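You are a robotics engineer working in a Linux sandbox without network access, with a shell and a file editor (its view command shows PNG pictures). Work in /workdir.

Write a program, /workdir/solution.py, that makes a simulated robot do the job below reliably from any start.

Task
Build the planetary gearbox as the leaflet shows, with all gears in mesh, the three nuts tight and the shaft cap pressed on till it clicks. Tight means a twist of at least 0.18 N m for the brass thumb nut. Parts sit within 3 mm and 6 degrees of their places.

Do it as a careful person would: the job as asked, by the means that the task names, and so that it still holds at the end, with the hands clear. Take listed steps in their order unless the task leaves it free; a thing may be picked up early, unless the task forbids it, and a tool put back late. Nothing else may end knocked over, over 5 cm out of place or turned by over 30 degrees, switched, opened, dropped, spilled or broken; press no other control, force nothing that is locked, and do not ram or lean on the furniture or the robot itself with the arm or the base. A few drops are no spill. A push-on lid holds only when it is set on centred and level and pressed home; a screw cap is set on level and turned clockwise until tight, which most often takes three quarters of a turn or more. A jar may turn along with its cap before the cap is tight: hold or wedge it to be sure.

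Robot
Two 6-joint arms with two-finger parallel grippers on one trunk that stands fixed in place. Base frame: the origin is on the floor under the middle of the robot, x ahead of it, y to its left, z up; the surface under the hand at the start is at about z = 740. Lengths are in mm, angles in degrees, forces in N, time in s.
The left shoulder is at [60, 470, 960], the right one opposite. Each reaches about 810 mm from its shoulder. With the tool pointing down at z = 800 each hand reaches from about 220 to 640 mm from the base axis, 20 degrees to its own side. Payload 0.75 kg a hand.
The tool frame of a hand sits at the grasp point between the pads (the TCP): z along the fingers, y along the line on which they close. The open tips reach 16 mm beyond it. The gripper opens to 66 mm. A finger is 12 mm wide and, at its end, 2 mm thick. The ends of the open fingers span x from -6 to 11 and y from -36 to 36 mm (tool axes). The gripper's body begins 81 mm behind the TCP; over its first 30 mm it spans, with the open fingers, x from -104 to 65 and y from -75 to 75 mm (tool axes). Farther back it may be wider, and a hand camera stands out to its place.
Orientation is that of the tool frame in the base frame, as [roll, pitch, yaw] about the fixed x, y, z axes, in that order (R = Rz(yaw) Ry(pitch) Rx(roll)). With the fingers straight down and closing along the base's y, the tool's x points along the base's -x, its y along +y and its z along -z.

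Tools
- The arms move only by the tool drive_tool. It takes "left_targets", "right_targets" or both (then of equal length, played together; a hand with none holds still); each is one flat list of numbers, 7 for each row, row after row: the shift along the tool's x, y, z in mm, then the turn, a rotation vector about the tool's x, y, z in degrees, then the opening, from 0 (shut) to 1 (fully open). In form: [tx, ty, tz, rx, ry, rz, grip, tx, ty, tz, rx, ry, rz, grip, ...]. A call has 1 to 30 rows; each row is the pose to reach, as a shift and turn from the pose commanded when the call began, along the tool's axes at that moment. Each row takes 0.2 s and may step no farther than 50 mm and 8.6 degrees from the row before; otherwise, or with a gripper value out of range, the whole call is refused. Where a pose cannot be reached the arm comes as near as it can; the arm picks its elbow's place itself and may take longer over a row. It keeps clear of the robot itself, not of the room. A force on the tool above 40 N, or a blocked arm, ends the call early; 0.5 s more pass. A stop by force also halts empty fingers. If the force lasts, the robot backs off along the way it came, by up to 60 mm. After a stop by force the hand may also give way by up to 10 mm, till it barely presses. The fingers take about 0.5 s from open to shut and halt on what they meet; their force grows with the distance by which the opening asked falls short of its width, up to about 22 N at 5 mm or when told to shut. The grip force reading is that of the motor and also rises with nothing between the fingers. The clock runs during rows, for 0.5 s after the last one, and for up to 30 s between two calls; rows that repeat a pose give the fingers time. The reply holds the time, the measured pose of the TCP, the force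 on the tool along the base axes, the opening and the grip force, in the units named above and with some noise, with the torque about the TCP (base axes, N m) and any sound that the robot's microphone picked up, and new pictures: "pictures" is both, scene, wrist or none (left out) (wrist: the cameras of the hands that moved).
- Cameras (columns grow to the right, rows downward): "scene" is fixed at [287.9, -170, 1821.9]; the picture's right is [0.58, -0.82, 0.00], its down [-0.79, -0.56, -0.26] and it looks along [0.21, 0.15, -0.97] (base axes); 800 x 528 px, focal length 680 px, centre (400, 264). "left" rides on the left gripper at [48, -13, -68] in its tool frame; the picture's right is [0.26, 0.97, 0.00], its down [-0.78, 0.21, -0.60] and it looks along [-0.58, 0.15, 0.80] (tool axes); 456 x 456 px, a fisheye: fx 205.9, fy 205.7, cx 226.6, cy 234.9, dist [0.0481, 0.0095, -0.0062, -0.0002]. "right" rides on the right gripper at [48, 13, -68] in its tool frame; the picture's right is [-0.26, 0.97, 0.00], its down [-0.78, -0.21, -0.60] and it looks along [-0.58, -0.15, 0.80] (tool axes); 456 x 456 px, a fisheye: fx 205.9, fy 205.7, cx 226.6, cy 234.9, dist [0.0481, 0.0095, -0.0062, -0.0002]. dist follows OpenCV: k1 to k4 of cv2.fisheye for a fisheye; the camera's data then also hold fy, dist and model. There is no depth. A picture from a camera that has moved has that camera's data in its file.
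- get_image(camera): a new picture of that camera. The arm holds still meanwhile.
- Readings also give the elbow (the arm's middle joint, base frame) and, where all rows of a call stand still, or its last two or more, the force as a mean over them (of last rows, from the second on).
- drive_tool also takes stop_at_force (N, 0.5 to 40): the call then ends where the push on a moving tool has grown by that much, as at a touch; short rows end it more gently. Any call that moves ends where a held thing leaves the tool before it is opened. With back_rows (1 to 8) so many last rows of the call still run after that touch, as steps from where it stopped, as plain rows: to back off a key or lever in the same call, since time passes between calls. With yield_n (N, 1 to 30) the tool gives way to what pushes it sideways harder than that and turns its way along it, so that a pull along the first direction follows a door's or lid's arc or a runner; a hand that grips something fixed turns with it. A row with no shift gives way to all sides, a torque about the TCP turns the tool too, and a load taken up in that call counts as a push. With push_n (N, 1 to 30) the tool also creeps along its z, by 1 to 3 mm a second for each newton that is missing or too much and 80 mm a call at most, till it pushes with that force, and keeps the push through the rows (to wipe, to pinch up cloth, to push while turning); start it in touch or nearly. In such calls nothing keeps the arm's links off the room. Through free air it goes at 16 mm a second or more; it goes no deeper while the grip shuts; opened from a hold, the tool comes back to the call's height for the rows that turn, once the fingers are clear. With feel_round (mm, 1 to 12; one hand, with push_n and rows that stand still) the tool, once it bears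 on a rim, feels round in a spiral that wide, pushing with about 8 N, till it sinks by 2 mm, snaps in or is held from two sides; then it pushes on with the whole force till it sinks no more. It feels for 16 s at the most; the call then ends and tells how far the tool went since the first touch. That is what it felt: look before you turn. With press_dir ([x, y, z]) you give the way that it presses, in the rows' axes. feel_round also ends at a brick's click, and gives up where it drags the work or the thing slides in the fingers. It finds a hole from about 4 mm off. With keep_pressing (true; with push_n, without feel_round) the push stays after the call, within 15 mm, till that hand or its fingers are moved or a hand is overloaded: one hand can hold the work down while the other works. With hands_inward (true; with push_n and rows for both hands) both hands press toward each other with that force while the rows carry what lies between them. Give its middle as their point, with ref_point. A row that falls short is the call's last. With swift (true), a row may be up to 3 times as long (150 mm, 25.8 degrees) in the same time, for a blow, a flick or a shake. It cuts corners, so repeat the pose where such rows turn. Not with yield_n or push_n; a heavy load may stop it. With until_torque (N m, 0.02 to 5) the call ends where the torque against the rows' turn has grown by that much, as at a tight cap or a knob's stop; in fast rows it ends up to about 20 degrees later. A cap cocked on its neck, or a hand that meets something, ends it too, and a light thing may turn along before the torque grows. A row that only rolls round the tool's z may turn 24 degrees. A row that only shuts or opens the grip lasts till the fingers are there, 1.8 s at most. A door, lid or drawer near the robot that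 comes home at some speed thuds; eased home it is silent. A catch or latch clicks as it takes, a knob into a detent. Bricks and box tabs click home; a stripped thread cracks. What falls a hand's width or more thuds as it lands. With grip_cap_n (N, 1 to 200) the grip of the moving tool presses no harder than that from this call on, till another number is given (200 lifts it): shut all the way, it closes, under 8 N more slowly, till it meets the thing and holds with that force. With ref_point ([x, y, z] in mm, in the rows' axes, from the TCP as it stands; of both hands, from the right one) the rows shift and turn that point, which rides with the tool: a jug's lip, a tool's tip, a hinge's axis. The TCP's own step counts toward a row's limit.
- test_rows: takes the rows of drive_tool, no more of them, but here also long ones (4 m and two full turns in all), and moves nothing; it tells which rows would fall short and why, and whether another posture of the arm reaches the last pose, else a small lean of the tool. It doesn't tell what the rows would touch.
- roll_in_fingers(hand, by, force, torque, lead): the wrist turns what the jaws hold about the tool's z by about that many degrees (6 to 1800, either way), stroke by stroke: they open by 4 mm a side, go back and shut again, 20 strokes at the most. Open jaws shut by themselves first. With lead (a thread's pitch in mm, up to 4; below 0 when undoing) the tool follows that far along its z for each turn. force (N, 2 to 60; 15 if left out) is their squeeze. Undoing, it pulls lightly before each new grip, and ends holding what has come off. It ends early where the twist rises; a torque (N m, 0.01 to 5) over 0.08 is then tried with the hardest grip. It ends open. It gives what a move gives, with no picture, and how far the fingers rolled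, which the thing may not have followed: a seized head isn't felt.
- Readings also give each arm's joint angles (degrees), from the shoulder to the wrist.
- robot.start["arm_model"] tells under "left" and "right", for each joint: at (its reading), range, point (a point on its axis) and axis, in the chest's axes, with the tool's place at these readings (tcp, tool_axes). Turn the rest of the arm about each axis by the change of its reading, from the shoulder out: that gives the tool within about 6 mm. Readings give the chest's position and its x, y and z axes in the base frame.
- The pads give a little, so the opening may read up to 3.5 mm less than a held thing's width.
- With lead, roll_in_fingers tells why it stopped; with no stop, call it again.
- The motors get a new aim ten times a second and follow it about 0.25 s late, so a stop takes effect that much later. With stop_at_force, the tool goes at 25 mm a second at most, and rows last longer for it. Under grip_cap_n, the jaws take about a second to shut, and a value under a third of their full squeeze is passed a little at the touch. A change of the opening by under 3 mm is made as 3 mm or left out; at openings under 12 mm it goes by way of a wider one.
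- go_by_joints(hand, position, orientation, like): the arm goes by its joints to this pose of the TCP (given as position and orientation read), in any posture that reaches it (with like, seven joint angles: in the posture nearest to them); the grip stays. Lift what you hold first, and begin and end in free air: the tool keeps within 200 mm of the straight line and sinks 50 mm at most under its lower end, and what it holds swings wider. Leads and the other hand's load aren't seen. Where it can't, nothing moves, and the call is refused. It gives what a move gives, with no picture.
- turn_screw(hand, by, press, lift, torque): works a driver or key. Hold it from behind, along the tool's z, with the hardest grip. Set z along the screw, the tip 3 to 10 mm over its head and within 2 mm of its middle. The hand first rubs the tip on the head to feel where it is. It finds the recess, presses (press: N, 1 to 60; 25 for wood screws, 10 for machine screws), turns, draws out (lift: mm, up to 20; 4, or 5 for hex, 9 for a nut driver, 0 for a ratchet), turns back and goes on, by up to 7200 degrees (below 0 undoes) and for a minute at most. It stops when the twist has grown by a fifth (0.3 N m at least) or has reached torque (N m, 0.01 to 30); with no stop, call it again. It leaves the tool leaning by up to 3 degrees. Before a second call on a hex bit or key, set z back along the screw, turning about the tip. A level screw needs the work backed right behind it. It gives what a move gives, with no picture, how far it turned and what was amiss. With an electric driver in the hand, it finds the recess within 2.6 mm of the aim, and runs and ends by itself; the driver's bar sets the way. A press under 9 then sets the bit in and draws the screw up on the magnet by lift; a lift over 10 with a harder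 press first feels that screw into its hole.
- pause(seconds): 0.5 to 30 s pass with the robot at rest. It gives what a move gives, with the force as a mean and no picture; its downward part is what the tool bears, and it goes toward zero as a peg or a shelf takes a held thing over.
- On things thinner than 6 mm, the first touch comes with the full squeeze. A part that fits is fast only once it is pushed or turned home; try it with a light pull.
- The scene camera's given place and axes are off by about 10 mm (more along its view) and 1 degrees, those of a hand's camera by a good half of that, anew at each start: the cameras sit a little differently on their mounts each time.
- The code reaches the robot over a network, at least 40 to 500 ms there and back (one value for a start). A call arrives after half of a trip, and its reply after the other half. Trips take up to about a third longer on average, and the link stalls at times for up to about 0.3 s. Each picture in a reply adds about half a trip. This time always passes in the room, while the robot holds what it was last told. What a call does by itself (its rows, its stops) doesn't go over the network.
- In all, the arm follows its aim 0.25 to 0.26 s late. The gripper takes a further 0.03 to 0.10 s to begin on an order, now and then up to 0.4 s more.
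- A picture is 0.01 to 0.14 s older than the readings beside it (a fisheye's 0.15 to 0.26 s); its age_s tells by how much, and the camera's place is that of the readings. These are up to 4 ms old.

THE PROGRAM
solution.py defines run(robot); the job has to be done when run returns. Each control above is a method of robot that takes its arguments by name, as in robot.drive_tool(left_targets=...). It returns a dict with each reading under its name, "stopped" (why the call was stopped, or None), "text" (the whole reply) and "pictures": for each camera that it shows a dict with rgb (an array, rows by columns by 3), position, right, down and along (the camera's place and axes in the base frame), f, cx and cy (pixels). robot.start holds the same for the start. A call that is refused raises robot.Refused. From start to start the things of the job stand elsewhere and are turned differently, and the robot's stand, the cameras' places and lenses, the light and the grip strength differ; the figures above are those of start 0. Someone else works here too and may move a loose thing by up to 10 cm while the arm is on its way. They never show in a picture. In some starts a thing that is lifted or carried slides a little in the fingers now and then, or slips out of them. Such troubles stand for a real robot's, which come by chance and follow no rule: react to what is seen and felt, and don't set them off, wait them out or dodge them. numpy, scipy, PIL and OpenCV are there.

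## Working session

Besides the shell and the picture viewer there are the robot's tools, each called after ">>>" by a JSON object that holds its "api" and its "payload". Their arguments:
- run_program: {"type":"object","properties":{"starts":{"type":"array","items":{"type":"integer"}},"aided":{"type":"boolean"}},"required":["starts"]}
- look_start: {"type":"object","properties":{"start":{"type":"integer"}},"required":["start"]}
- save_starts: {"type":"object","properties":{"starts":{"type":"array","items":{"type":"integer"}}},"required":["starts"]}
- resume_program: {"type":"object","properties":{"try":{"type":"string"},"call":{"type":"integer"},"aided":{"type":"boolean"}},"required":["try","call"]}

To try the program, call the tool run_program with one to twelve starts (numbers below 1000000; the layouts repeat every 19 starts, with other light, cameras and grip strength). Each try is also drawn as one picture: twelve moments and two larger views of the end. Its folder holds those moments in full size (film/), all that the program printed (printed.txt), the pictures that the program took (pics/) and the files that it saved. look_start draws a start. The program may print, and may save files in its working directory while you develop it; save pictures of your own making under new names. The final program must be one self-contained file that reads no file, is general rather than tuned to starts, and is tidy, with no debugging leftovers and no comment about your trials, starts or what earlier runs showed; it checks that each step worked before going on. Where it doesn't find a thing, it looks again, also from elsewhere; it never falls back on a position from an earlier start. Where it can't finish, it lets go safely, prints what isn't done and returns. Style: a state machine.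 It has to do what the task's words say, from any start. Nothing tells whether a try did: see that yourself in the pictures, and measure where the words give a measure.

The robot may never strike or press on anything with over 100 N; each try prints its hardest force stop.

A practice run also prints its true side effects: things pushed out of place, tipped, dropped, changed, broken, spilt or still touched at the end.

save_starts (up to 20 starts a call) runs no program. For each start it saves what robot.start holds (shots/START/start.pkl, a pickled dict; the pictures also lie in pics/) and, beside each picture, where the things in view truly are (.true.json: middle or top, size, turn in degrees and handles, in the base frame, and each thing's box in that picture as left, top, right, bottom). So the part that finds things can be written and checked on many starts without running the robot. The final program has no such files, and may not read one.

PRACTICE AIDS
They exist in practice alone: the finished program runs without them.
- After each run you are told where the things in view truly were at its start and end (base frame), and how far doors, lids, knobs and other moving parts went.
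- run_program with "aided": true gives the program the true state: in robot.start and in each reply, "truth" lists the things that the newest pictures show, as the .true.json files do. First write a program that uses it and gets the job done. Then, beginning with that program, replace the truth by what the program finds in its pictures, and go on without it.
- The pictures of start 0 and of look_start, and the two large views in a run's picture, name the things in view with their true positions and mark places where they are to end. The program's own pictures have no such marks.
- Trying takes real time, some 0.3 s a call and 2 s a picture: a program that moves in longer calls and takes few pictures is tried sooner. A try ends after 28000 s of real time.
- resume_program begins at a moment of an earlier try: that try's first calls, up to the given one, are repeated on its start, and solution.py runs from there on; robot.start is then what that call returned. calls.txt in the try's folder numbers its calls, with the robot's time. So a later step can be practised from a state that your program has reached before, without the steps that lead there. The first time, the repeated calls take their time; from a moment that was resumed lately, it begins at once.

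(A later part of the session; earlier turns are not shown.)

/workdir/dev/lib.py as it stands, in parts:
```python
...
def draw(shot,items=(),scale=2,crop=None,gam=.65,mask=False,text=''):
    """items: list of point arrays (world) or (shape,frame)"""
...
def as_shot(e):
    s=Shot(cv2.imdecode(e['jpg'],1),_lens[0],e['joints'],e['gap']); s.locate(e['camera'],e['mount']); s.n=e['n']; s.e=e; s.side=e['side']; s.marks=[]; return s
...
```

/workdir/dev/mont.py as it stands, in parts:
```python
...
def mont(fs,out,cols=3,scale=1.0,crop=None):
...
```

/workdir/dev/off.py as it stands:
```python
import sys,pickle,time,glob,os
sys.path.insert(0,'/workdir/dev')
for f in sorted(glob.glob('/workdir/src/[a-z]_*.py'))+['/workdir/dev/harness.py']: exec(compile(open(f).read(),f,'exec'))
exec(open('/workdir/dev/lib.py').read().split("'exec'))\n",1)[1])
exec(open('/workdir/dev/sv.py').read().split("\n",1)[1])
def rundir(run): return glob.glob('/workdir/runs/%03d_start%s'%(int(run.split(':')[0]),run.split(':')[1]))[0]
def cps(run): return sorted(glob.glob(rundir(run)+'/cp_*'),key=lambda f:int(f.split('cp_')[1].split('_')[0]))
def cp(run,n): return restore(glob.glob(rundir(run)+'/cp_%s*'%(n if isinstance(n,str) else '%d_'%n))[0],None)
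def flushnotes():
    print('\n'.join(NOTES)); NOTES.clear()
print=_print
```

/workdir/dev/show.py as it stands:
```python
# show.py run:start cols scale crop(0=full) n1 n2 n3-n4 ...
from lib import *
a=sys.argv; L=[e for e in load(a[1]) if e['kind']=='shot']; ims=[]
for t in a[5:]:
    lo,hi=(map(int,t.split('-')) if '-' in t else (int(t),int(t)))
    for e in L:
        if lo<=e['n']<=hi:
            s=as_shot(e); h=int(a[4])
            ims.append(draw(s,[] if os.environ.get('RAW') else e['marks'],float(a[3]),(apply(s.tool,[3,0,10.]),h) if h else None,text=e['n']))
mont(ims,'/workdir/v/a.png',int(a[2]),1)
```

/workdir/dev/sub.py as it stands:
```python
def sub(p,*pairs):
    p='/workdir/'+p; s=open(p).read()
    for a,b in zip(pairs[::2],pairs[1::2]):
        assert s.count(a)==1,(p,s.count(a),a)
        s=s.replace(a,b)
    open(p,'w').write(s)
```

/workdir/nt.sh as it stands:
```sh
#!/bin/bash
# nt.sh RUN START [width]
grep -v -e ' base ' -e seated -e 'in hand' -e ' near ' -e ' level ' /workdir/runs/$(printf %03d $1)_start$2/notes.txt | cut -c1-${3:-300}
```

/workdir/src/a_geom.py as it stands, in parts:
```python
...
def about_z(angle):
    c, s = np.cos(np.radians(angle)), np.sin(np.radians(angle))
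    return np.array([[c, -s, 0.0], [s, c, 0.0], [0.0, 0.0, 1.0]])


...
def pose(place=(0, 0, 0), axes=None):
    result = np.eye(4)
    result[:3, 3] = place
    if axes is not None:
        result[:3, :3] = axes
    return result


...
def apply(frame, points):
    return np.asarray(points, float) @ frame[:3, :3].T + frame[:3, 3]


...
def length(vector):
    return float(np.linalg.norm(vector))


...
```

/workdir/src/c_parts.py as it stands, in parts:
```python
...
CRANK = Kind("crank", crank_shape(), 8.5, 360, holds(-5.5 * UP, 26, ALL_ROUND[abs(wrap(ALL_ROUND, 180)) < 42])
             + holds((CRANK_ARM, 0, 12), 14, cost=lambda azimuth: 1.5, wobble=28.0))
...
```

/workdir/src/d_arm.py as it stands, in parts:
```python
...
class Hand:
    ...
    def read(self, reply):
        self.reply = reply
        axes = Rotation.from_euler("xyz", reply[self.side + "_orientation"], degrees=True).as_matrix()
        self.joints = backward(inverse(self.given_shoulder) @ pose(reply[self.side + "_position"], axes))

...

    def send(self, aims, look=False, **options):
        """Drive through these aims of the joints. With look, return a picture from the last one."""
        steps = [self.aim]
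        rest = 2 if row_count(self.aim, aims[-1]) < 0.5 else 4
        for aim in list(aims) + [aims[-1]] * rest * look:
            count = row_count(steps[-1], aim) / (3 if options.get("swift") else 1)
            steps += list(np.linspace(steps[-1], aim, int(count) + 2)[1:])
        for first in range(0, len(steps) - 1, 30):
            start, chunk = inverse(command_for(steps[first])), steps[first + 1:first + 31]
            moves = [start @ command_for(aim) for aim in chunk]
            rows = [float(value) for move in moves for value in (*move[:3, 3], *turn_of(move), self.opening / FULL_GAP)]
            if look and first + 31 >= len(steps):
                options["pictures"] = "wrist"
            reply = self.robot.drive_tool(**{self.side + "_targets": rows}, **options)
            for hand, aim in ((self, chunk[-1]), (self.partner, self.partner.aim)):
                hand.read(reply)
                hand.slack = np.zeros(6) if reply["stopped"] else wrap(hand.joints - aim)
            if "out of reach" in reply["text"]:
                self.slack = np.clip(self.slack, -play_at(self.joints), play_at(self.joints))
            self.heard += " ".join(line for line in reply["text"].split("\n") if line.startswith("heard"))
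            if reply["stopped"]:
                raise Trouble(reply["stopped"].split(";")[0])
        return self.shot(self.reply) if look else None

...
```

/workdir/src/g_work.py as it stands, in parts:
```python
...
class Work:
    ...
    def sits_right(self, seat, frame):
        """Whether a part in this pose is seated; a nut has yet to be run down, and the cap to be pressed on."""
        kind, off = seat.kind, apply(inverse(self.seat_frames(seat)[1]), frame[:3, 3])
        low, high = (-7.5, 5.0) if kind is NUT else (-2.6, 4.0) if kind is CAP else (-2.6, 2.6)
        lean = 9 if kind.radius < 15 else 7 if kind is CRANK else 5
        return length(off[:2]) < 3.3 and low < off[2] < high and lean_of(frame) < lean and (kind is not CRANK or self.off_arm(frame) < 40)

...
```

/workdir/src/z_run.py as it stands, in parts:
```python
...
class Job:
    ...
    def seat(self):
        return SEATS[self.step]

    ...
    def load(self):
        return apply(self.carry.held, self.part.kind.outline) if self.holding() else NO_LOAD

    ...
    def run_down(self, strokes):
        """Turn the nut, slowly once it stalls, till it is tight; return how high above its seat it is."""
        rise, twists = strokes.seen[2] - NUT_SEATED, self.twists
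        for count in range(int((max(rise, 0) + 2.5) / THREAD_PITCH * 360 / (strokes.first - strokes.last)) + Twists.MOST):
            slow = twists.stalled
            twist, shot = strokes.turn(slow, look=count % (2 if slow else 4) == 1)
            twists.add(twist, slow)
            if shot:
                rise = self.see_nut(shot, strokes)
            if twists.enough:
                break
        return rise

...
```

```bash
cd /workdir; python3 - <<'E'
exec(open('dev/sub.py').read())
sub('src/z_run.py','slow = twists.stalled\n','slow = twists.stalled and rise < 2.5\n')
sub('src/d_arm.py','''    def send(self, aims, look=False, **options):''','''    def send(self, aims, look=False, swift=False):''',
'''/ (3 if options.get("swift") else 1)''','''/ (3 if swift else 1)''',
'''        steps = [self.aim]
''','''        steps, options = [self.aim], {"swift": True} if swift else {}
''')
E
./nt.sh 57 74 200 | grep -e result -e '!!' -e lowered | cut -c1-110 | head -30; sed -n '/^class Seat/,/^class Part/p' src/c_parts.py; sed -n '/^def fit_edges/,/^def fit_mount/p' src/b_vision.py
```

```text
  64   lowered to 2.0 owed 1.5: 10.9(1.0 0.0) 10.4(0.8 0.2) 7.6(0.2 0.1) 5.2(0.5 0.4) 2.3(-0.5 0.6) 2.0(-0.5 0
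  69   result [-0.01  0.4   0.27] lean 0.0 yaw 3.81 1.0 64
 106   lowered to 2.4 owed 4.6: 13.9(-0.4 0.9) 13.4(-0.4 0.2) 12.2(-0.2 0.0) 11.8(-0.4 0.1) 11.5(-0.6 0.8) 11.
 111   result [0.19 0.7  0.88] lean 0.0 yaw 3.07 1.0 64
 144   lowered to 0.8 owed 2.9: 15.0(0.4 1.5) 14.1(0.6 0.7) 13.8(-0.5 0.1) 12.2(-0.1 -0.1) 12.2(-0.4 0.2) 9.8(
 149   result [0.   0.14 0.09] lean 0.0 yaw 15.68 1.0 64
 175   lowered to 1.7 owed 1.5: 6.8(0.3 0.7) 6.7(0.7 0.9) 6.3(0.8 0.7) 5.4(-0.4 -0.9) 5.4(0.3 -0.5) 6.2(0.4 0.
 180   result [ 0.01 -0.42  0.99] lean 12.45 yaw 6.68 0.8 300
 180 !! it does not sit right
 187 !! the fingers have not got it
 192   result [ 0.15 -0.03 -0.43] lean 0.1 yaw 6.68 0.73 302
 225   lowered to 4.3 owed 4.8: 21.3(-0.4 0.1) 21.4(-0.8 0.4) 18.2(0.8 -0.0) 14.8(1.5 -0.6) 15.5(-0.5 0.7) J 1
 230   result [ 0.06  0.02 -0.01] lean 14.6 yaw 11.0 0.8 258
 230 !! it does not sit right
 262   lowered to 3.0 owed 3.0: 19.5(-0.8 0.2) 19.1(-0.9 -0.0) 18.8(0.4 -0.1) 16.0(1.5 -0.8) 14.2(0.2 0.3) 12.
 267   result [-0.02 -0.47  0.61] lean 14.43 yaw 3.91 0.78 270
 267 !! it does not sit right
 305   lowered to 4.1 owed 4.8: 16.3(2.6 -0.8) 16.2(0.0 0.0) 12.6(-0.2 -0.1) 12.3(-1.3 0.0) J 11.7(-0.2 -0.0) 
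 310   result [0.1  0.07 0.52] lean 15.38 yaw -8.06 0.81 267
 310 !! it does not sit right
 333   lowered to 3.0 owed 1.5: 19.5(0.2 0.2) 17.7(0.6 -0.2) 17.5(0.6 -0.1) 15.8(0.5 -0.3) 13.0(0.2 -0.5) 11.1
 338   result [ 0.21 -0.39  0.88] lean 15.06 yaw -16.5 0.81 268
 338 !! it does not sit right
 371   lowered to 2.6 owed 2.3: 22.1(-1.6 0.2) 22.3(-2.3 0.5) 22.0(-1.2 -0.1) 20.2(0.2 -0.5) 18.6(2.3 -0.3) 17
 376   result [ 0.19 -0.47  0.24] lean 14.52 yaw -28.19 0.81 295
 376 !! it does not sit right
 414   lowered to 2.2 owed 3.8: 20.7(-0.4 -0.9) 19.2(0.3 -0.8) 20.1(-0.1 0.5) 20.2(-0.4 0.7) 18.4(0.2 0.1) 17.
 419   result [-0.09 -0.14  0.94] lean 14.18 yaw -35.7 0.79 278
 419 !! it does not sit right
 456   lowered to 2.6 owed 3.0: 19.5(2.0 0.1) 19.4(-0.1 -0.4) 19.8(-0.7 0.2) 19.3(-0.6 -0.2) 18.6(0.2 -0.1) 15
class Seat:
    """A place for a part: the height of its frame there, and the rises above that at which it
    meets the rim, has gone in far enough to find its own way, and is let go."""

    def __init__(self, kind, place, top, rim, entered, free, roll=2.5):
        self.kind, self.place, self.top, self.rim, self.entered, self.free, self.roll = kind, place, top, rim, entered, free, roll
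        self.period = 60 if kind is CRANK else kind.period


SEATS = ([Seat(DOWEL, socket, 31.8, 12.0, 7.0, 2.0) for socket in SOCKETS]
         + [Seat(BEARING, ORIGIN, 12.0, 4.3, 3.2, 1.8)] + [Seat(BEARING, socket, 20.8, 18.3, 9.0, 3.0) for socket in SOCKETS]
         + [Seat(SUN, ORIGIN, 27.2, 6.0, 3.3, 1.5)] + [Seat(PLANET, socket, 27.0, 14.0, 6.8, 2.5) for socket in SOCKETS]
         + [Seat(RING, ORIGIN, 26.0, 15.0, 6.0, 2.5, 0.6), Seat(COVER, ORIGIN, 43.2, 20.0, 4.5, 1.5, 0.6)]
         + [Seat(NUT, post, 63.3, 3.9, 1.25, 0.2) for post in POSTS]
         + [Seat(CRANK, ORIGIN, 55.0, 19.5, 5.0, 1.5), Seat(CAP, ORIGIN, 73.0, 8.0, 3.5, 0.3)])


class Part:
def fit_edges(views, frame, spread, reaches, expected=None, pivot=np.eye(4)):
    """Move the frame till its edges lie on those of the pictures.

    views(frame) lists (shot, camera pose, edges); spread says how far each part of the twist may be from the
    expected frame, at a pivot that rides with it; reaches says how many pixels to search, round by round.
    """
    expected = frame if expected is None else expected
    axes, levers = pivot[:3, :3].T, np.radians(np.cross(np.eye(3), pivot[:3, 3])).T
    scaled = np.block([[axes, 0 * axes], [axes @ levers, axes]]) / np.array(spread)[:, None]
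    prior = scaled.T @ scaled
    fit = Fit(frame, np.zeros((6, 6)), 0.0, 0)
    for reach in reaches:
        parts = [edge_equations(shot, edges, inverse(camera) @ fit.frame, reach)
                 for shot, camera, edges in views(fit.frame) if len(edges)]
        if not parts:
            return Fit(fit.frame, np.zeros((6, 6)), 0.0, 0)
        rows, misses, weights = (np.concatenate(column) for column in zip(*parts))
        twist, pull = np.zeros(6), prior @ own_twist(fit.frame, expected)
        for width in (reach, reach / 2, max(reach / 4, 0.5), max(reach / 5, 0.4)):
            trusted = weights / (1 + ((misses - rows @ twist) / width) ** 2) ** 2
            information = (rows * trusted[:, None]).T @ rows
            twist = np.linalg.solve(information + prior, rows.T @ (trusted * misses) + pull)
        matched = (weights > 0.1) & (abs(misses - rows @ twist) < 0.8)
        fit = Fit(fit.frame @ nudged(np.eye(4), twist), information, float(matched.mean()), int(matched.sum()))
    return fit


def edges_in_view(shot, shape, frame, others=()):
    """The edges of a placed shape that neither the fingers nor the other drums hide."""
    edges = shape.seen_from(apply(inverse(frame), shot.eye))
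    places = apply(frame, edges[:, :3])
    seen = shot.sees(places, 3.5)
    near = np.linalg.norm(places - shot.tool[:3, 3], axis=1) < 26
    if near.any():
        seen[near] = shot.sees_between_fingers(places[near])
    return edges[seen & ~hidden_by(others, shot.eye, places)]


def fit_shape(shots, shape, frame, spread, reaches=(4, 2.5, 1.5, 1.5), others=(), **options):
    return fit_edges(lambda now: [(shot, shot.camera, edges_in_view(shot, shape, now, others)) for shot in shots],
                     frame, spread, reaches, **options)


def edge_strength(shot, shape, frame, others=()):
    """How well the picture bears out the shape's edges at this very pose."""
    edges = edges_in_view(shot, shape, frame, others)
    if len(edges) < 8:
        return 0.0
    return float(np.clip(edge_profiles(shot, edges, inverse(shot.camera) @ frame, 1)[2].max(1), -8, 12).mean())


def finger_edges(gap, eye):
    """The edges of both fingers in the tool frame that stand out against the room."""
    shape = Shape()
    for side in (-1, 1):
        def at(x, y, z):
            return x, side * (y + gap / 2), z
        if side * eye[1] < gap / 2 - 6:
            shape.line(at(-3.0, 0.15, 13.4), at(-25.1, 6.33, -46.7), (-1, 0, 0), -1, spacing=2.7)
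        shape.line(at(0.2, -0.12, 16), at(5.8, -0.12, 16), (0, 0, 1), -1, spacing=0.9)
        shape.line(at(8.18, 3.16, 13.4), at(16.8, 22.67, -30.8), (0.5, side, 0), -1, spacing=2.0)
    return shape.points


def fit_mount(shots, given):
```

```bash
cd /workdir; python3 - <<'E'
exec(open('dev/sub.py').read())
sub('src/g_work.py','''        """Whether a part in this pose is seated; a nut has yet to be run down, and the cap to be pressed on."""''',
'''        """Whether a part in this pose is seated; a nut has yet to be run down, and the cap to be pressed on.

        The lean of a small part is hard to see, and counts little where its middle is right down on the seat.
        """''',
'''        lean = 9 if kind.radius < 15 else 7 if kind is CRANK else 5
''','''        lean = 7 if kind is CRANK else 5 if kind.radius > 15 else 9 if length(off) > 1.8 else 20
''')
E
for s in 58 68 73; do ./nt.sh 57 $s 170 >/dev/null; awk '/== choose 16/{f=1} f' runs/057_start$s/notes.txt | grep -v -e seated -e PRINT -e near -e sighted| awk '/== choose 17/{exit} 1' | cut -c1-140; done
```

```text
1562 == choose 16 right t 3628.2
1562 == locate 16 right t 3628.2
1566   measured [ 108.68 -147.94   -0.55] lean 0.0 yaw -90.81 0.77 343
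1566 == take 16 right t 3662.7
1566   carry right 12.36 relay [-190.   20.   -8.] lean 37 width 14 [  27.   59.   55.  -15.   31. -156.] [ 64.  44.  88. -53.  35. -88.]
1572   beside -1.51
1573   gripped -1.51 14.0
1575   in hand [-1.04  0.49  0.36 -0.19 -0.11  2.37] 0.79 78
1575 == lay_down 16 right t 3691.0
1576   in hand [-1.57  0.39  0.12 -0.14 -0.25  2.12] 0.85 84
1584   laid 1.26
1586 == locate 16 right t 3706.3
1591   measured [-186.92   21.65   -7.97] lean 0.0 yaw -91.76 0.64 280
1591 == take 16 left t 3727.9
1591   carry left 3.18  [-16.  11.  56.] lean 33 width 26 [-43.  43.  92. -54.  31. -90.] [ -39.   52.   58.  -15.   37. -159.]
1596   beside 0.26
1597   gripped 0.26 26.8
1599   in hand [-0.14  2.81 -0.19  1.28  0.06 -0.01] 0.62 98
1599 == hover 16 left t 3739.9
1600   in hand [-0.15 -0.87  0.26  1.34 -0.12 -1.29] 0.48 76
1600   base [ -0.11  -0.03  -0.65 -15.04  10.6   -0.09] 0.51 103
1600 !! the base is not where it was
1600 == find_base 16 left t 3743.4
1601   in hand [ 0.01  0.74  0.17  1.19 -0.12 -1.22] 0.56 89
1601   base [  0.02  -0.07  -3.58 -14.86  10.52   0.01] 0.62 100
1601 == hover 16 left t 3745.7
1602   in hand [ 0.07 -0.17  0.58  1.8  -0.45 -1.82] 0.54 86
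1602   base [ -0.1   -0.16  -1.13 -15.23  10.61  -0.13] 0.53 113
1602 !! the base is not where it was
1602 == find_base 16 left t 3749.0
1603   in hand [ 0.04  2.66  0.    1.1  -0.08 -0.37] 0.56 89
1603   base [ -0.02  -0.     0.45 -13.99  10.17  -0.12] 0.66 69
1603 == hover 16 left t 3751.3
1604   in hand [ 0.05 -0.28  0.54  1.74 -0.37 -1.93] 0.55 87
1604   base [ -0.1    0.09  -0.23 -14.73  10.68  -0.07] 0.56 111
1606   in hand [-2.55 -7.58  1.67  0.54 -0.3  -2.4 ] 0.63 99
1606   base [ -0.1   -0.    -1.6  -14.99  10.41  -0.36] 0.55 99
1606 == insert 16 left t 3757.6
1636   lowered to 2.6 owed 6.8: 18.6(-0.2 -0.9) 16.7(0.3 -1.0) 17.3(-0.4 1.7) J 15.1(0.2 -1.2) 15.6(-1.1 -0.4) J 13.8(1.0 -0.5) 11.8(2.4 -0.
1638 == check 16 left t 3812.9
1641   base [ -0.16  -0.31  -1.52 -15.54  10.4    0.03] 0.76 211
1641   base [  0.05  -0.03  -2.12 -14.72  10.12  -0.3 ] 0.79 148
1641   base [ -0.19  -0.34  -1.67 -15.37  10.75  -0.03] 0.78 200
1641   result [ 0.26 -0.16 -1.53] lean 1.03 yaw -49.56 0.59 236
1641 == advance 16 left t 3818.7
1819 == choose 16 right t 4467.1
1819 == locate 16 right t 4467.1
1822   measured [ 107.72 -150.62    0.46] lean 0.0 yaw -90.44 0.82 321
1822 == take 16 right t 4491.8
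1822   carry right 11.58 relay [ -30. -140.    0.] lean 37 width 14 [ 32.  59.  54.  19.  30. 153.] [ 34.  48.  77.  46.  34. 104.]
1832   beside -0.97
1833   gripped -0.97 14.0
1835   in hand [-0.88 -0.98  2.16  0.5  -2.02  3.55] 0.8 100
1835 == lay_down 16 right t 4522.8
1836   in hand [-1.28 -0.43  2.16  0.47 -2.16  3.18] 0.79 99
1842   laid 1.35
1844 == locate 16 right t 4535.2
1848   measured [ -27.78 -137.84   -0.76] lean 0.0 yaw -60.91 0.57 247
1848 == take 16 left t 4547.9
1848   carry left 3.1  [-7. 12. 57.] lean 28 width 26 [ -47.   59.   55.  -11.   38. -158.] [ -32.   38.   85.  -26.   34. -129.]
1852   beside -3.06
1860   beside -0.74
1861   gripped -0.74 26.6
1863   in hand [-0.22 -1.44 -0.26 -1.39 -0.07 -0.22] 0.59 93
1863 == hover 16 left t 4569.1
1864   in hand [-1.03 -3.34  0.98 -1.66  0.03  0.52] 0.6 95
1864   base [ 0.1   0.05 -6.47 -7.38 12.61 -0.02] 0.53 110
1864 !! the base is not where it was
1864 == find_base 16 left t 4572.6
1865   in hand [-0.59 -6.44  1.75 -1.59  0.01  0.25] 0.61 97
1865   base [ 0.01 -0.03 -6.74 -6.74 13.06  0.01] 0.73 90
1865 == hover 16 left t 4575.1
1866   in hand [-0.58 -6.23  1.85 -1.82 -0.03  0.43] 0.59 94
1866   base [ 0.1   0.06 -6.46 -7.34 12.73 -0.06] 0.58 128
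1868   in hand [-2.51 -6.97  0.4  -1.36 -0.04 -0.33] 0.63 99
1868   base [-0.01  0.04 -6.12 -7.23 12.86 -0.25] 0.55 97
1868 == insert 16 left t 4581.8
1921   lowered to 2.1 owed 13.0: 22.4(-1.0 0.0) 22.5(-1.5 0.1) 20.8(0.0 0.9) 19.5(-0.6 0.9) 19.1(-0.6 -0.4) 19.0(-0.7 -0.4) J 18.4(-0.3 0.4)
1923 == check 16 left t 4690.8
1926   base [ 0.16  0.04 -6.38 -7.21 12.56  0.11] 0.69 189
1926   base [ 0.17 -0.13 -6.87 -7.34 12.4  -0.15] 0.78 160
1926   base [ 0.1   0.04 -6.36 -7.02 12.85 -0.15] 0.69 175
1926   result [-0.54  1.09  1.55] lean 2.36 yaw -65.42 0.63 274
1926 == advance 16 left t 4697.3
1597 == choose 16 right t 3817.3
1597 == locate 16 right t 3817.3
1600   measured [ 109.82 -149.2    -0.76] lean 0.0 yaw -90.67 0.8 335
1600 == take 16 right t 3845.4
1600   carry right 12.03 relay [ -70. -100.    0.] lean 37 width 14 [ 31.  60.  52.  17.  32. 154.] [ 39.  46.  81.  49.  29. 105.]
1605   beside 0.75
1606   gripped 0.75 13.9
1608   in hand [-1.83 -0.66  1.11  0.1  -1.11  1.48] 0.83 96
1608 == lay_down 16 right t 3877.1
1609   in hand [-1.04 -0.31  1.18  0.15 -1.21  1.12] 0.82 95
1615   laid 2.03
1617 == locate 16 right t 3891.6
1621   measured [-69.24 -96.78   0.92] lean 3.25 yaw -60.4 0.57 250
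1621 == take 16 left t 3905.1
1621   carry left 3.92  [-5.  5. 57.] lean 28 width 26 [ -46.   49.   75.  -15.   32. -156.] [ -31.   40.   80.  -29.   39. -123.]
1626   beside -1.55
1627   gripped -1.55 26.7
1629   in hand [-0.94  1.21 -0.78  1.42  0.26  0.68] 0.57 90
1629 == hover 16 left t 3920.2
1630   in hand [-0.31  1.64 -0.29  1.4  -0.03  0.81] 0.5 79
1630   base [ 0.14  0.23 -7.65 -4.53  5.2  -0.11] 0.48 109
1630 !! the base is not where it was
1630 == find_base 16 left t 3923.8
1631   in hand [-1.29 -8.03  1.24  0.45 -0.15 -1.15] 0.62 98
1631   base [ 0.01 -0.01 -7.15 -4.6   5.27 -0.01] 0.59 99
1631 == hover 16 left t 3926.6
1632   in hand [-1.47 -8.29  1.38  0.18 -0.11 -0.93] 0.58 92
1632   base [ 0.12  0.35 -7.03 -3.61  5.29 -0.27] 0.51 124
1632 !! the base is not where it was
1632 == find_base 16 left t 3930.2
1633   in hand [-0.71 -8.57  1.93  0.39 -0.2  -1.07] 0.63 100
1633   base [ 0.02 -0.   -5.26 -3.55  4.64 -0.11] 0.51 59
1633 !! the base is not in sight
1633 == find_base 16 left t 3933.2
1634   in hand [-1.98 -8.39  0.99  0.41 -0.18 -1.2 ] 0.56 89
1634   base [ 0.    0.07 -5.65 -3.36  4.68  0.1 ] 0.58 120
1634 == hover 16 left t 3936.5
1635   in hand [-1.58 -8.13  1.16  0.16 -0.04 -0.94] 0.56 89
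1635   base [ 0.12  0.2  -7.54 -4.32  5.06 -0.18] 0.55 109
1637   in hand [-2.33 -8.43  0.63  0.47 -0.12 -1.31] 0.58 91
1637   base [-0.09  0.1  -5.95 -4.49  5.5  -0.3 ] 0.39 79
1637 == insert 16 left t 3944.1
1657   lowered to 1.0 owed 2.5: 22.0(-0.6 1.4) 21.0(1.7 -1.1) 21.1(0.1 -0.9) 21.0(-0.2 -0.8) 20.7(-0.7 -0.5) 21.3(-0.8 2.4) 20.3(-1.4 1.1) 1
1659 == check 16 left t 3974.5
1662   base [ 0.08  0.21 -7.82 -5.21  4.81  0.02] 0.64 195
1662   base [ 0.01  0.06 -7.51 -4.94  5.09 -0.13] 0.64 154
1662   base [ 0.09 -0.01 -8.17 -5.03  4.88 -0.17] 0.59 165
1662   result [ 0.08  0.88 -0.02] lean 3.11 yaw -69.98 0.6 245
1662 == advance 16 left t 3981.6
```

```bash
cd /workdir/dev; python3 show.py 57:73 3 2.2 120 1630 1632 1633 1637 1660 1662 && echo ok
```

```text
ok
```

View /workdir/v/a.png

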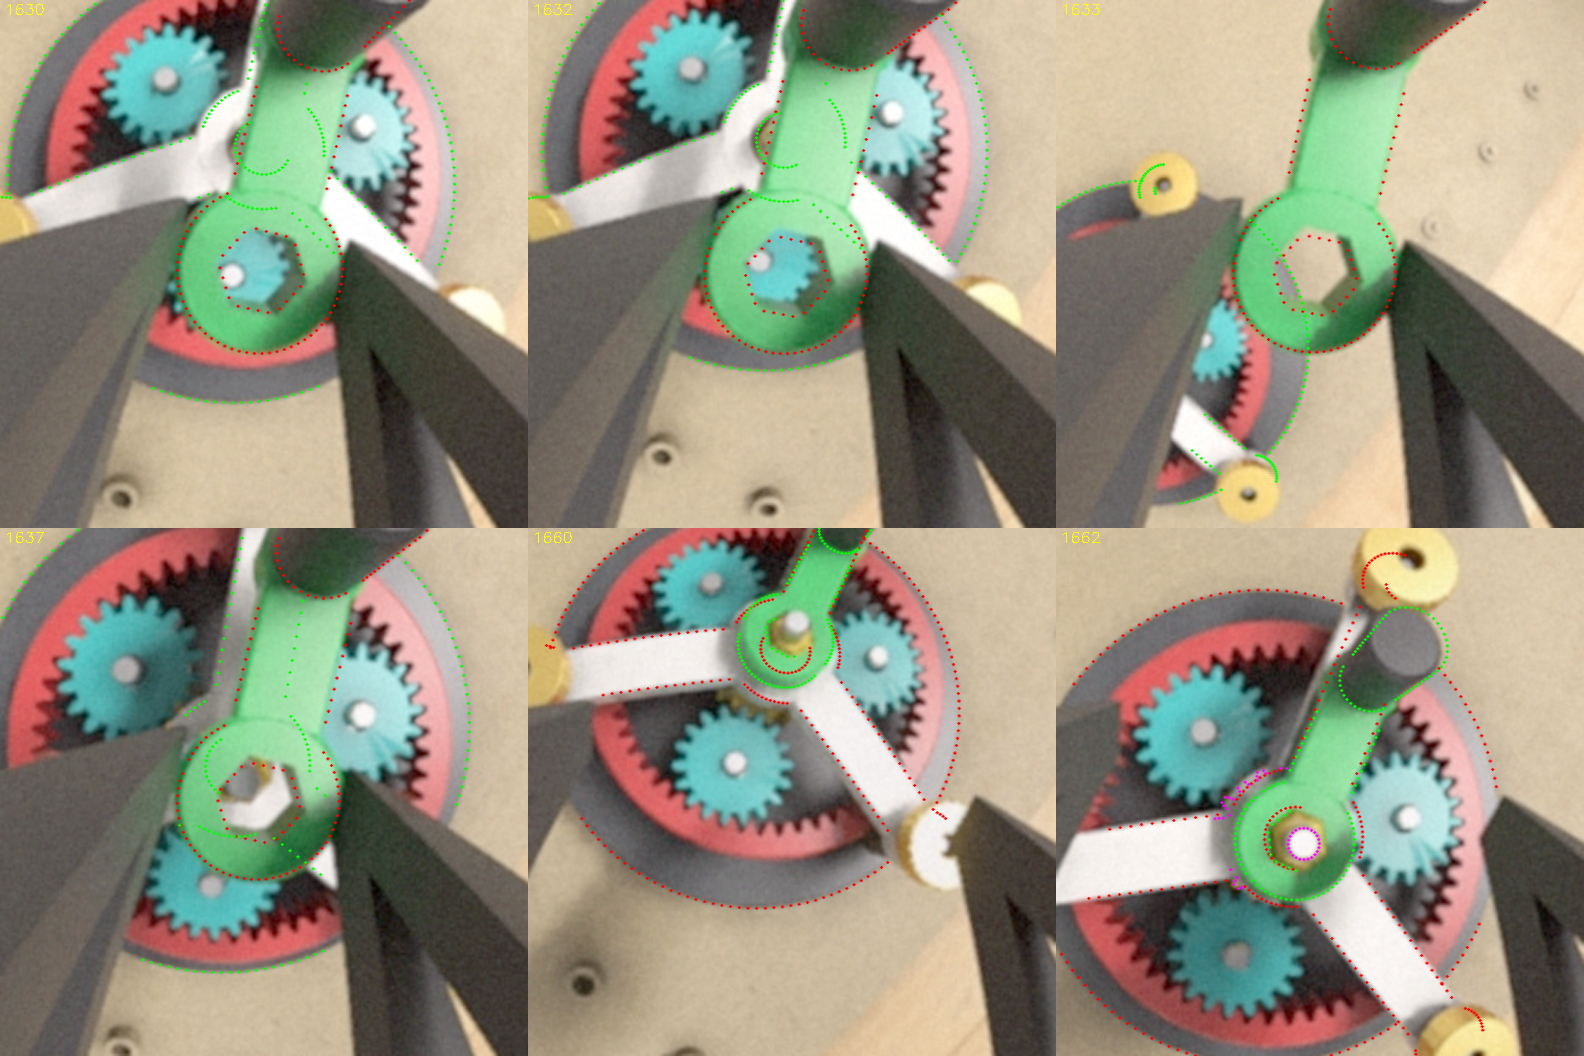

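```bash
cd /workdir; sed -n '1,175p' src/c_parts.py; sed -n '/^class Shape/,/^class Fit/p' src/b_vision.py
```

```text
# --------------------------------------------------------------------------------------
# The kit. The base's frame lies in the middle of the top of its disc, x toward a socket.
# --------------------------------------------------------------------------------------
ORIGIN = np.zeros(3)
DISC_LEVEL = 756.5
BOARD, TABLE = -8.5, -16.5
DISC_RADIUS = 87.1
SOCKET_TOP, POST_TOP, STUD_TOP, LEDGE_TOP, POCKET_TOP = 12.9, 33.2, 53.1, 11.0, 9.3
SOCKETS = 36.0 * toward(np.array([0.0, 120.0, 240.0]))
POSTS = 75.1 * toward(np.array([60.0, 180.0, 300.0]))


def base_shape(outline=True, sockets=(0, 1, 2), pocket=True, ledges=True, posts=True):
    shape = Shape().bulge(ORIGIN, DISC_RADIUS).bulge(SOCKETS + 15 * UP, 8).bulge(POCKET_TOP * UP, 15)
    shape.bulge(POSTS + POST_TOP * UP, 8).bulge(POSTS + STUD_TOP * UP, 3).bulge(0.83 * POSTS + 15 * UP, 10)
    if outline:
        shape.rim(np.zeros(3), DISC_RADIUS, -1, drop=-BOARD)
    for index, socket in enumerate(SOCKETS + SOCKET_TOP * UP):
        shape.solid(socket, 7.5, SOCKET_TOP)
        if index in sockets:
            shape.rim(socket, 4.1, -1).rim(socket, 7.8, 1, spacing=2.5)
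    if pocket:
        shape.rim(POCKET_TOP * UP, 14.6, 1, spacing=3).rim(POCKET_TOP * UP, 11.8, -1, spacing=3)
    for post in POSTS:
        shape.solid(post + POST_TOP * UP, 7.8, POST_TOP).solid(post + STUD_TOP * UP, 3.0, STUD_TOP)
        if posts:
            shape.wall(post + POST_TOP * UP, 7.8, POST_TOP - LEDGE_TOP, -1)
            shape.rim(post + POST_TOP * UP, 7.8, 0, spacing=2).rim(post + STUD_TOP * UP, 2.3, 1, "white")
        if ledges:
            out, aside = unit(post), np.cross(UP, unit(post))
            front = 55.5 * out + LEDGE_TOP * UP
            shape.line(front - 6 * aside, front + 6 * aside, -out, 1)
    return shape


def find_disc(shot, level):
    """The middle of the dark disc as a picture of a roughly known camera shows it, or None."""
    grid = level_grid(shot.on_level(shot.lens.centre, level), 400, 4.0)
    pixels = shot.pixels(grid)
    valid = np.float32((sample(shot.free, pixels) > 3) & (np.linalg.norm(grid - shot.eye, axis=-1) < 600))
    shade = np.log(sample(cv2.GaussianBlur(shot.plane("light"), (0, 0), 1.0), pixels) + 15) * valid
    offsets = level_grid(np.zeros(3), 128, 4.0)
    apart = np.linalg.norm(offsets, axis=-1)
    sector = (np.arctan2(offsets[..., 1], offsets[..., 0]) % (2 * np.pi) * 8 / (2 * np.pi)).astype(int)

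    def mean(area):
        kernel = np.float32(area) / area.sum()
        seen = cv2.filter2D(valid, -1, kernel, borderType=cv2.BORDER_CONSTANT)
        total = cv2.filter2D(shade, -1, kernel, borderType=cv2.BORDER_CONSTANT)
        return np.where(seen > 0.4, total / np.maximum(seen, 0.1), np.nan)
    best = 0.25, None, None
    for scale in (0.88, 1.0, 1.14):
        radius = scale * DISC_RADIUS
        steps = np.array([mean((sector == k) & (apart > radius + 3) & (apart < radius + 22))
                          - mean((sector == k) & (apart < radius - 3) & (apart > radius - 30)) for k in range(8)])
        score = np.sort(np.where(np.isnan(steps), 0.1, steps), axis=0)[:5].mean(0)
        if score.max() > best[0]:
            best = score.max(), grid[np.unravel_index(score.argmax(), score.shape)], scale
    return None if best[1] is None else shot.eye + (best[1] - shot.eye) / best[2]


def find_base(shot, level):
    """The base's pose in a picture of a roughly known camera, or None."""
    middle = find_disc(shot, level)
    if middle is None:
        return None
    outline, details, angles, fits = base_shape(True, (), False, False, False), base_shape(False), np.arange(-60, 60, 3.0), []
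    for tilt in (ORIGIN, *4.5 * toward(np.arange(0.0, 360.0, 60.0))):
        disc = fit_shape([shot], outline, pose(middle, turn(tilt)), (0.3, 0.3, 0.01, 30, 30, 30), (10, 8, 5, 3, 2)).frame
        best = angles[np.argmax([edge_strength(shot, details, spun(disc, angle)) for angle in angles])]
        fits.append(fit_shape([shot], BASE_SHAPE, spun(disc, best), (4, 4, 4, 30, 30, 30), (4, 3, 2.5, 2, 1.5, 1.5)))
        if fits[-1].share > 0.72:
            break
    fit = best_of(fits)
    return fit if fit.share > 0.45 and fit.count > 100 else None


def add_teeth(shape, count, flank, hue, inward=False):
    """The flanks (radius, half thickness) of the teeth on a top face; one tooth points along x."""
    flank = np.array(flank, float)
    for angle in np.arange(count) * 360.0 / count:
        out, aside = toward(angle), toward(angle + 90)
        for side in (-1, 1):
            corners = flank[:, :1] * out + side * flank[:, 1:] * aside
            shape.add((corners[1:] + corners[:-1]) / 2, unit(np.diff(corners, axis=0)), side * aside, 1, hue)
        if not inward:
            gap = toward(angle + 180 / count)
            shape.add(np.array([GEAR_ROOT * gap]), np.cross(UP, gap), gap, 1, hue)
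    return shape


GEAR_ROOT = 15.6
GEAR_FLANK = ((16.4, 1.65), (17.6, 1.5), (18.6, 1.15), (19.6, 0.65))
RING_FLANK = ((52.6, 0.7), (54.0, 1.25), (55.4, 1.9))
CRANK_ARM = 40.0


def dowel_shape():
    return Shape().rim(ORIGIN, 3.1, 1, "steel", spacing=0.6).solid(ORIGIN, 4.0, 30).bulge(ORIGIN, 4.0)


def bearing_shape():
    seal = -0.9 * UP
    shape = Shape().rim(seal, 9.5, 1, "blue").rim(seal, 6.0, -1, "blue")
    return shape.rim(seal, 9.5, -1).rim(seal, 6.0, 1).solid(seal, 11.0, 6).bulge(ORIGIN, 11.0)


def planet_shape():
    shape = add_teeth(Shape(), 18, GEAR_FLANK, "teal").rim(ORIGIN, 4.2, -1, "teal")
    return shape.solid(ORIGIN, 17.0, 14).bulge(ORIGIN, 20.0)


def sun_shape():
    shape = add_teeth(Shape(), 18, GEAR_FLANK, "yellow").solid(ORIGIN, 17.0, 14).solid(31 * UP, 7.0, 31)
    shape.rim(39 * UP, 3.1, 1, "steel", spacing=0.8).solid(39 * UP, 4.0, 8)
    return shape.bulge(ORIGIN, 20.0).bulge(31 * UP, 7.0).bulge(39 * UP, 4.0)


def ring_shape():
    shape = add_teeth(Shape(), 54, RING_FLANK, "red", True).rim(ORIGIN, 64.0, 1, "red", drop=14)
    for middle in 58.2 * toward(np.arange(0.0, 360.0, 7.5)):
        shape.solid(middle, 5.6, 14).bulge(middle, 6.0)
    return shape


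def cover_shape():
    shape = Shape().rim(ORIGIN, 7.6, -1, "white")
    for angle in (0.0, 120.0, 240.0):
        out, aside = toward(angle), toward(angle + 90)
        shape.rim(ORIGIN, 17.0, 1, "white", arc=(angle + 34, angle + 86))
        shape.rim(75 * out, 11.0, 1, "white", arc=(angle - 125, angle + 125)).rim(75 * out, 4.3, -1, "white")
        for along, radius in ((0, 17.0), (22, 8.0), (31, 8.0), (40, 8.0), (49, 8.0), (58, 8.0), (75, 11.0)):
            shape.solid(along * out, radius, 10).bulge(along * out, radius)
        for side in (-1, 1):
            shape.line(18 * out + side * 8 * aside, 63 * out + side * 8 * aside, side * aside, 1, "white", spacing=2.5)
    return shape


def nut_shape():
    shape = Shape().rim(ORIGIN, 13.0, 0, "yellow", drop=8.7).rim(ORIGIN, 3.35, -1, spacing=0.8)
    return shape.solid(ORIGIN, 13.0, 9).bulge(ORIGIN, 13.0)


def crank_shape():
    shape = Shape().rim(ORIGIN, 13.0, 1, "green", drop=8, arc=(35, 325)).bulge(ORIGIN, 13.0)
    for angle in np.arange(0.0, 360.0, 60.0):
        out, aside = toward(angle), toward(angle + 90)
        shape.line(6.1 * out - 2.4 * aside, 6.1 * out + 2.4 * aside, out, -1, "green", spacing=1.1)
    for side in (-1, 1):
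        shape.line((15, 7 * side, 0), (31, 7 * side, 0), (0, side, 0), 1, "green", drop=8)
    handle = np.array([CRANK_ARM, 0.0, 26.0])
    shape.rim(handle, 6.9, -1, drop=25).wall(handle, 6.9, 20, -1).solid(handle, 6.9, 26)
    return shape.bulge(handle, 7.0).bulge([(18, 0, 0), (28, 0, 0)], 7.0)


def cap_shape():
    shape = Shape().rim(ORIGIN, 9.2, 1, "red", drop=14, spacing=1.0).wall(ORIGIN, 9.2, 14, 1, "red")
    return shape.rim(-15 * UP, 4.2, -1, spacing=0.8).solid(ORIGIN, 9.2, 15).bulge(ORIGIN, 9.5)


CORNER = np.array([-2.0, 0.0, 16.0])
LEANS = (22, 28, 33, 37, 41, 44, 47, 50)
ALL_ROUND = np.arange(0.0, 360.0, 5.0)


class Hold:
    """The tool's pose in the frame of a part, with the corner of the fingers a little beyond a point of it.

    wobble is what it costs to seat the part in a hold that lets it pivot.
    """

    def __init__(self, point, azimuth, lean, width, cost=0.0, beyond=1.0, wobble=0.0):
        self.point, self.azimuth, self.lean, self.width = np.array(point, float), azimuth, lean, width
class Shape:
    """The edges of a thing in its own frame.

    An edge point holds: place (3), direction (3), outward (3), the drop to the lower rim that
    makes the outline on the near side, the step (1: brighter inside, -1: darker, 0: any change)
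    and the hue in which it shows.
    """

    def __init__(self):
        self.points = np.zeros((0, 12))
        self.walls, self.solids, self.bulk = [], [], []

    def add(self, places, directions, outward, step, hue="light", drop=0.0):
        tail = np.tile([drop, step, list(HUES).index(hue)], (len(places), 1))
        self.points = np.vstack([self.points, np.hstack([places, np.broadcast_to(directions, places.shape),
                                                         np.broadcast_to(outward, places.shape), tail])])
        return self

    def rim(self, middle, radius, step, hue="light", drop=0.0, arc=(0, 360), spacing=1.2):
        count = int(np.clip(np.radians(arc[1] - arc[0]) * radius / spacing, 6, 160))
        angles = arc[0] + (arc[1] - arc[0]) * (np.arange(count) + 0.5) / count
        return self.add(middle + radius * toward(angles), toward(angles + 90), toward(angles), step, hue, drop)

    def line(self, start, end, outward, step, hue="light", drop=0.0, spacing=1.5):
        start, end = np.array(start, float), np.array(end, float)
        along = np.linspace(0, 1, max(2, int(length(end - start) / spacing)))[:, None]
        return self.add(start + along * (end - start), unit(end - start), np.array(outward, float), step, hue, drop)

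    def wall(self, middle, radius, drop, step, hue="light"):
        """The two straight outlines of an upright drum whose top is at the middle."""
        self.walls.append((np.array(middle, float), radius, drop, step, hue))
        return self

    def solid(self, middle, radius, drop):
        self.solids.append((middle[0], middle[1], middle[2] - drop, middle[2], radius))
        return self

    def bulge(self, middles, radius):
        """Drums with their tops at these middles, which the gripper has to keep clear of."""
        self.bulk += [(*middle, radius) for middle in np.atleast_2d(middles)]
        return self

    def join(self, other, frame):
        """Add the edges of another shape that is placed in this one's frame."""
        points = other.points.copy()
        points[:, :9] = (points[:, :9].reshape(-1, 3) @ frame[:3, :3].T).reshape(-1, 9)
        points[:, :3] += frame[:3, 3]
        self.points = np.vstack([self.points, points])
        return self

    def seen_from(self, eye):
        """The edge points that show from this place."""
        view = Shape()
        way, drop = eye - self.points[:, :3], self.points[:, 9]
        near = (way * self.points[:, 6:9]).sum(1) > 0
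        lower = self.points[(drop > 0) & (near != (way[:, 2] < -drop))]
        lower[:, 2] -= lower[:, 9]
        view.points = np.vstack([self.points[(drop == 0) | (near != (way[:, 2] > 0))], lower])
        for middle, radius, drop, step, hue in self.walls:
            apart = length((eye - middle)[:2])
            if apart > 3 * radius:
                for side in (-1, 1):
                    outward = toward(heading(eye - middle) + side * np.degrees(np.arccos(radius / apart)))
                    top = middle + radius * outward
                    view.line(top - UP, top - (drop - 1) * UP, outward, step, hue)
        return view.points[~hidden_by(self.solids, eye, view.points[:, :3])]


def edge_profiles(shot, edges, frame, reach):
    """Pixels and normals of the edges, and the steepness of the picture across each of them.

    The frame leads from the edges' own axes to those of the camera.
    """
    places = apply(frame, edges[:, :3])
    pixels = shot.lens.project(places)
    along = unit(shot.lens.project(places + 0.1 * edges[:, 3:6] @ frame[:3, :3].T) - pixels)
    normals = along[:, ::-1] * (1, -1)
    outward = shot.lens.project(places + 0.1 * edges[:, 6:9] @ frame[:3, :3].T) - pixels
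    normals = normals * np.where((outward * normals).sum(1) < 0, -1, 1)[:, None]
    across = np.arange(-reach - 3, reach + 3.1, 0.5)
    spots = (pixels[:, None, None] + across[:, None, None] * normals[:, None, None]
             + np.array([-0.7, 0.7])[:, None] * along[:, None, None])

    def slope(hue, chosen):
        return -2 * ndimage.gaussian_filter1d(sample(shot.plane(hue), spots[chosen]).mean(-1), 1.6, axis=1, order=1)[:, 5:-5]
    slopes = np.zeros((len(edges), len(across) - 10), np.float32)
    for step, index in np.unique(edges[:, 10:], axis=0):
        chosen, hue = (edges[:, 10:] == (step, index)).all(1), list(HUES)[int(index)]
        slopes[chosen] = step * slope(hue, chosen) if step else np.hypot(slope(hue, chosen), slope("light", chosen) / 2)
    return pixels, normals, slopes


def match_edges(shot, edges, frame, reach):
    """For each edge point: the pixel where it truly shows, the normal there, and a weight."""
    pixels, normals, slope = edge_profiles(shot, edges, frame, reach)
    across = (np.arange(slope.shape[1]) - (slope.shape[1] - 1) / 2) / 2
    before, here, after = slope[:, :-2], slope[:, 1:-1], slope[:, 2:]
    merit = np.where((here >= before) & (here > after), here, 0) * np.exp(-(across[1:-1] / reach) ** 2)
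    best = np.arange(len(edges)), merit.argmax(1)
    bend = np.minimum(before[best] - 2 * here[best] + after[best], -1e-6)
    shift = across[1:-1][best[1]] + np.clip((before[best] - after[best]) / (4 * bend), -0.3, 0.3)
    weights = np.where(merit[best] > 0, np.clip((here[best] - 1.0) / 8.0, 0, 1), 0)
    return pixels + shift[:, None] * normals, normals, weights


def edge_equations(shot, edges, frame, reach):
    """Rows that tie a twist of the edges' frame (in its own axes) to how far each edge is off."""
    found, normals, weights = match_edges(shot, edges, frame, reach)
    places = apply(frame, edges[:, :3])
    pixels = shot.lens.project(places)
    slopes = np.stack([((shot.lens.project(places + 0.05 * frame[:3, k]) - pixels) * normals).sum(1) / 0.05
                       for k in range(3)], 1)
    return np.hstack([np.radians(np.cross(edges[:, :3], slopes)), slopes]), ((found - pixels) * normals).sum(1), weights


class Fit:
```

```bash
cd /workdir/dev; cat > ck.py <<'E'
from off import *
import pickle
def collect():
    D=[]
    for d in sorted(glob.glob('/workdir/runs/05[57]_start*')):
        run='%d:%s'%(int(d.split('/')[-1][:3]),d.split('start')[1])
        if not os.path.exists(d+'/log.pkl'): continue
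        N=open(d+'/notes.txt').read().split('\n'); S=[e for e in load(run) if e['kind']=='shot']; step=0; fr=None; cnt=0
        for l in N:
            w=l.split()
            if ' == ' in l: step=int(w[3])
            if step!=16: continue
            if 'measured' in l:
                p=np.array(l.split('[')[1].split(']')[0].split(),float); r=l.split(']')[1].split(); fr=pose(p,about_z(float(r[3])))
                n=int(w[0]); cnt+=1
                if cnt<=2: D.append((run,n,fr,[e for e in S if e['n']<=n][-3:]))
            if ' near ' in l and cnt<=2 and fr is not None:
                n=int(w[0]); D.append((run,n,fr,[e for e in S if e['n']==n]))
    return D
D=collect(); pickle.dump(D,open('/tmp/ck.pkl','wb')); print(len(D))
ims=[]
for run,n,fr,es in D:
    if len(es)==1 and len(ims)<8 and n%3==0:
        s=as_shot(es[0]); ims.append(draw(s,[],2.0,(apply(fr,[18,0,5.]),100),text=run))
mont(ims,'/workdir/v/a.png',4,1)
E
python3 ck.py
```

```text
114
```

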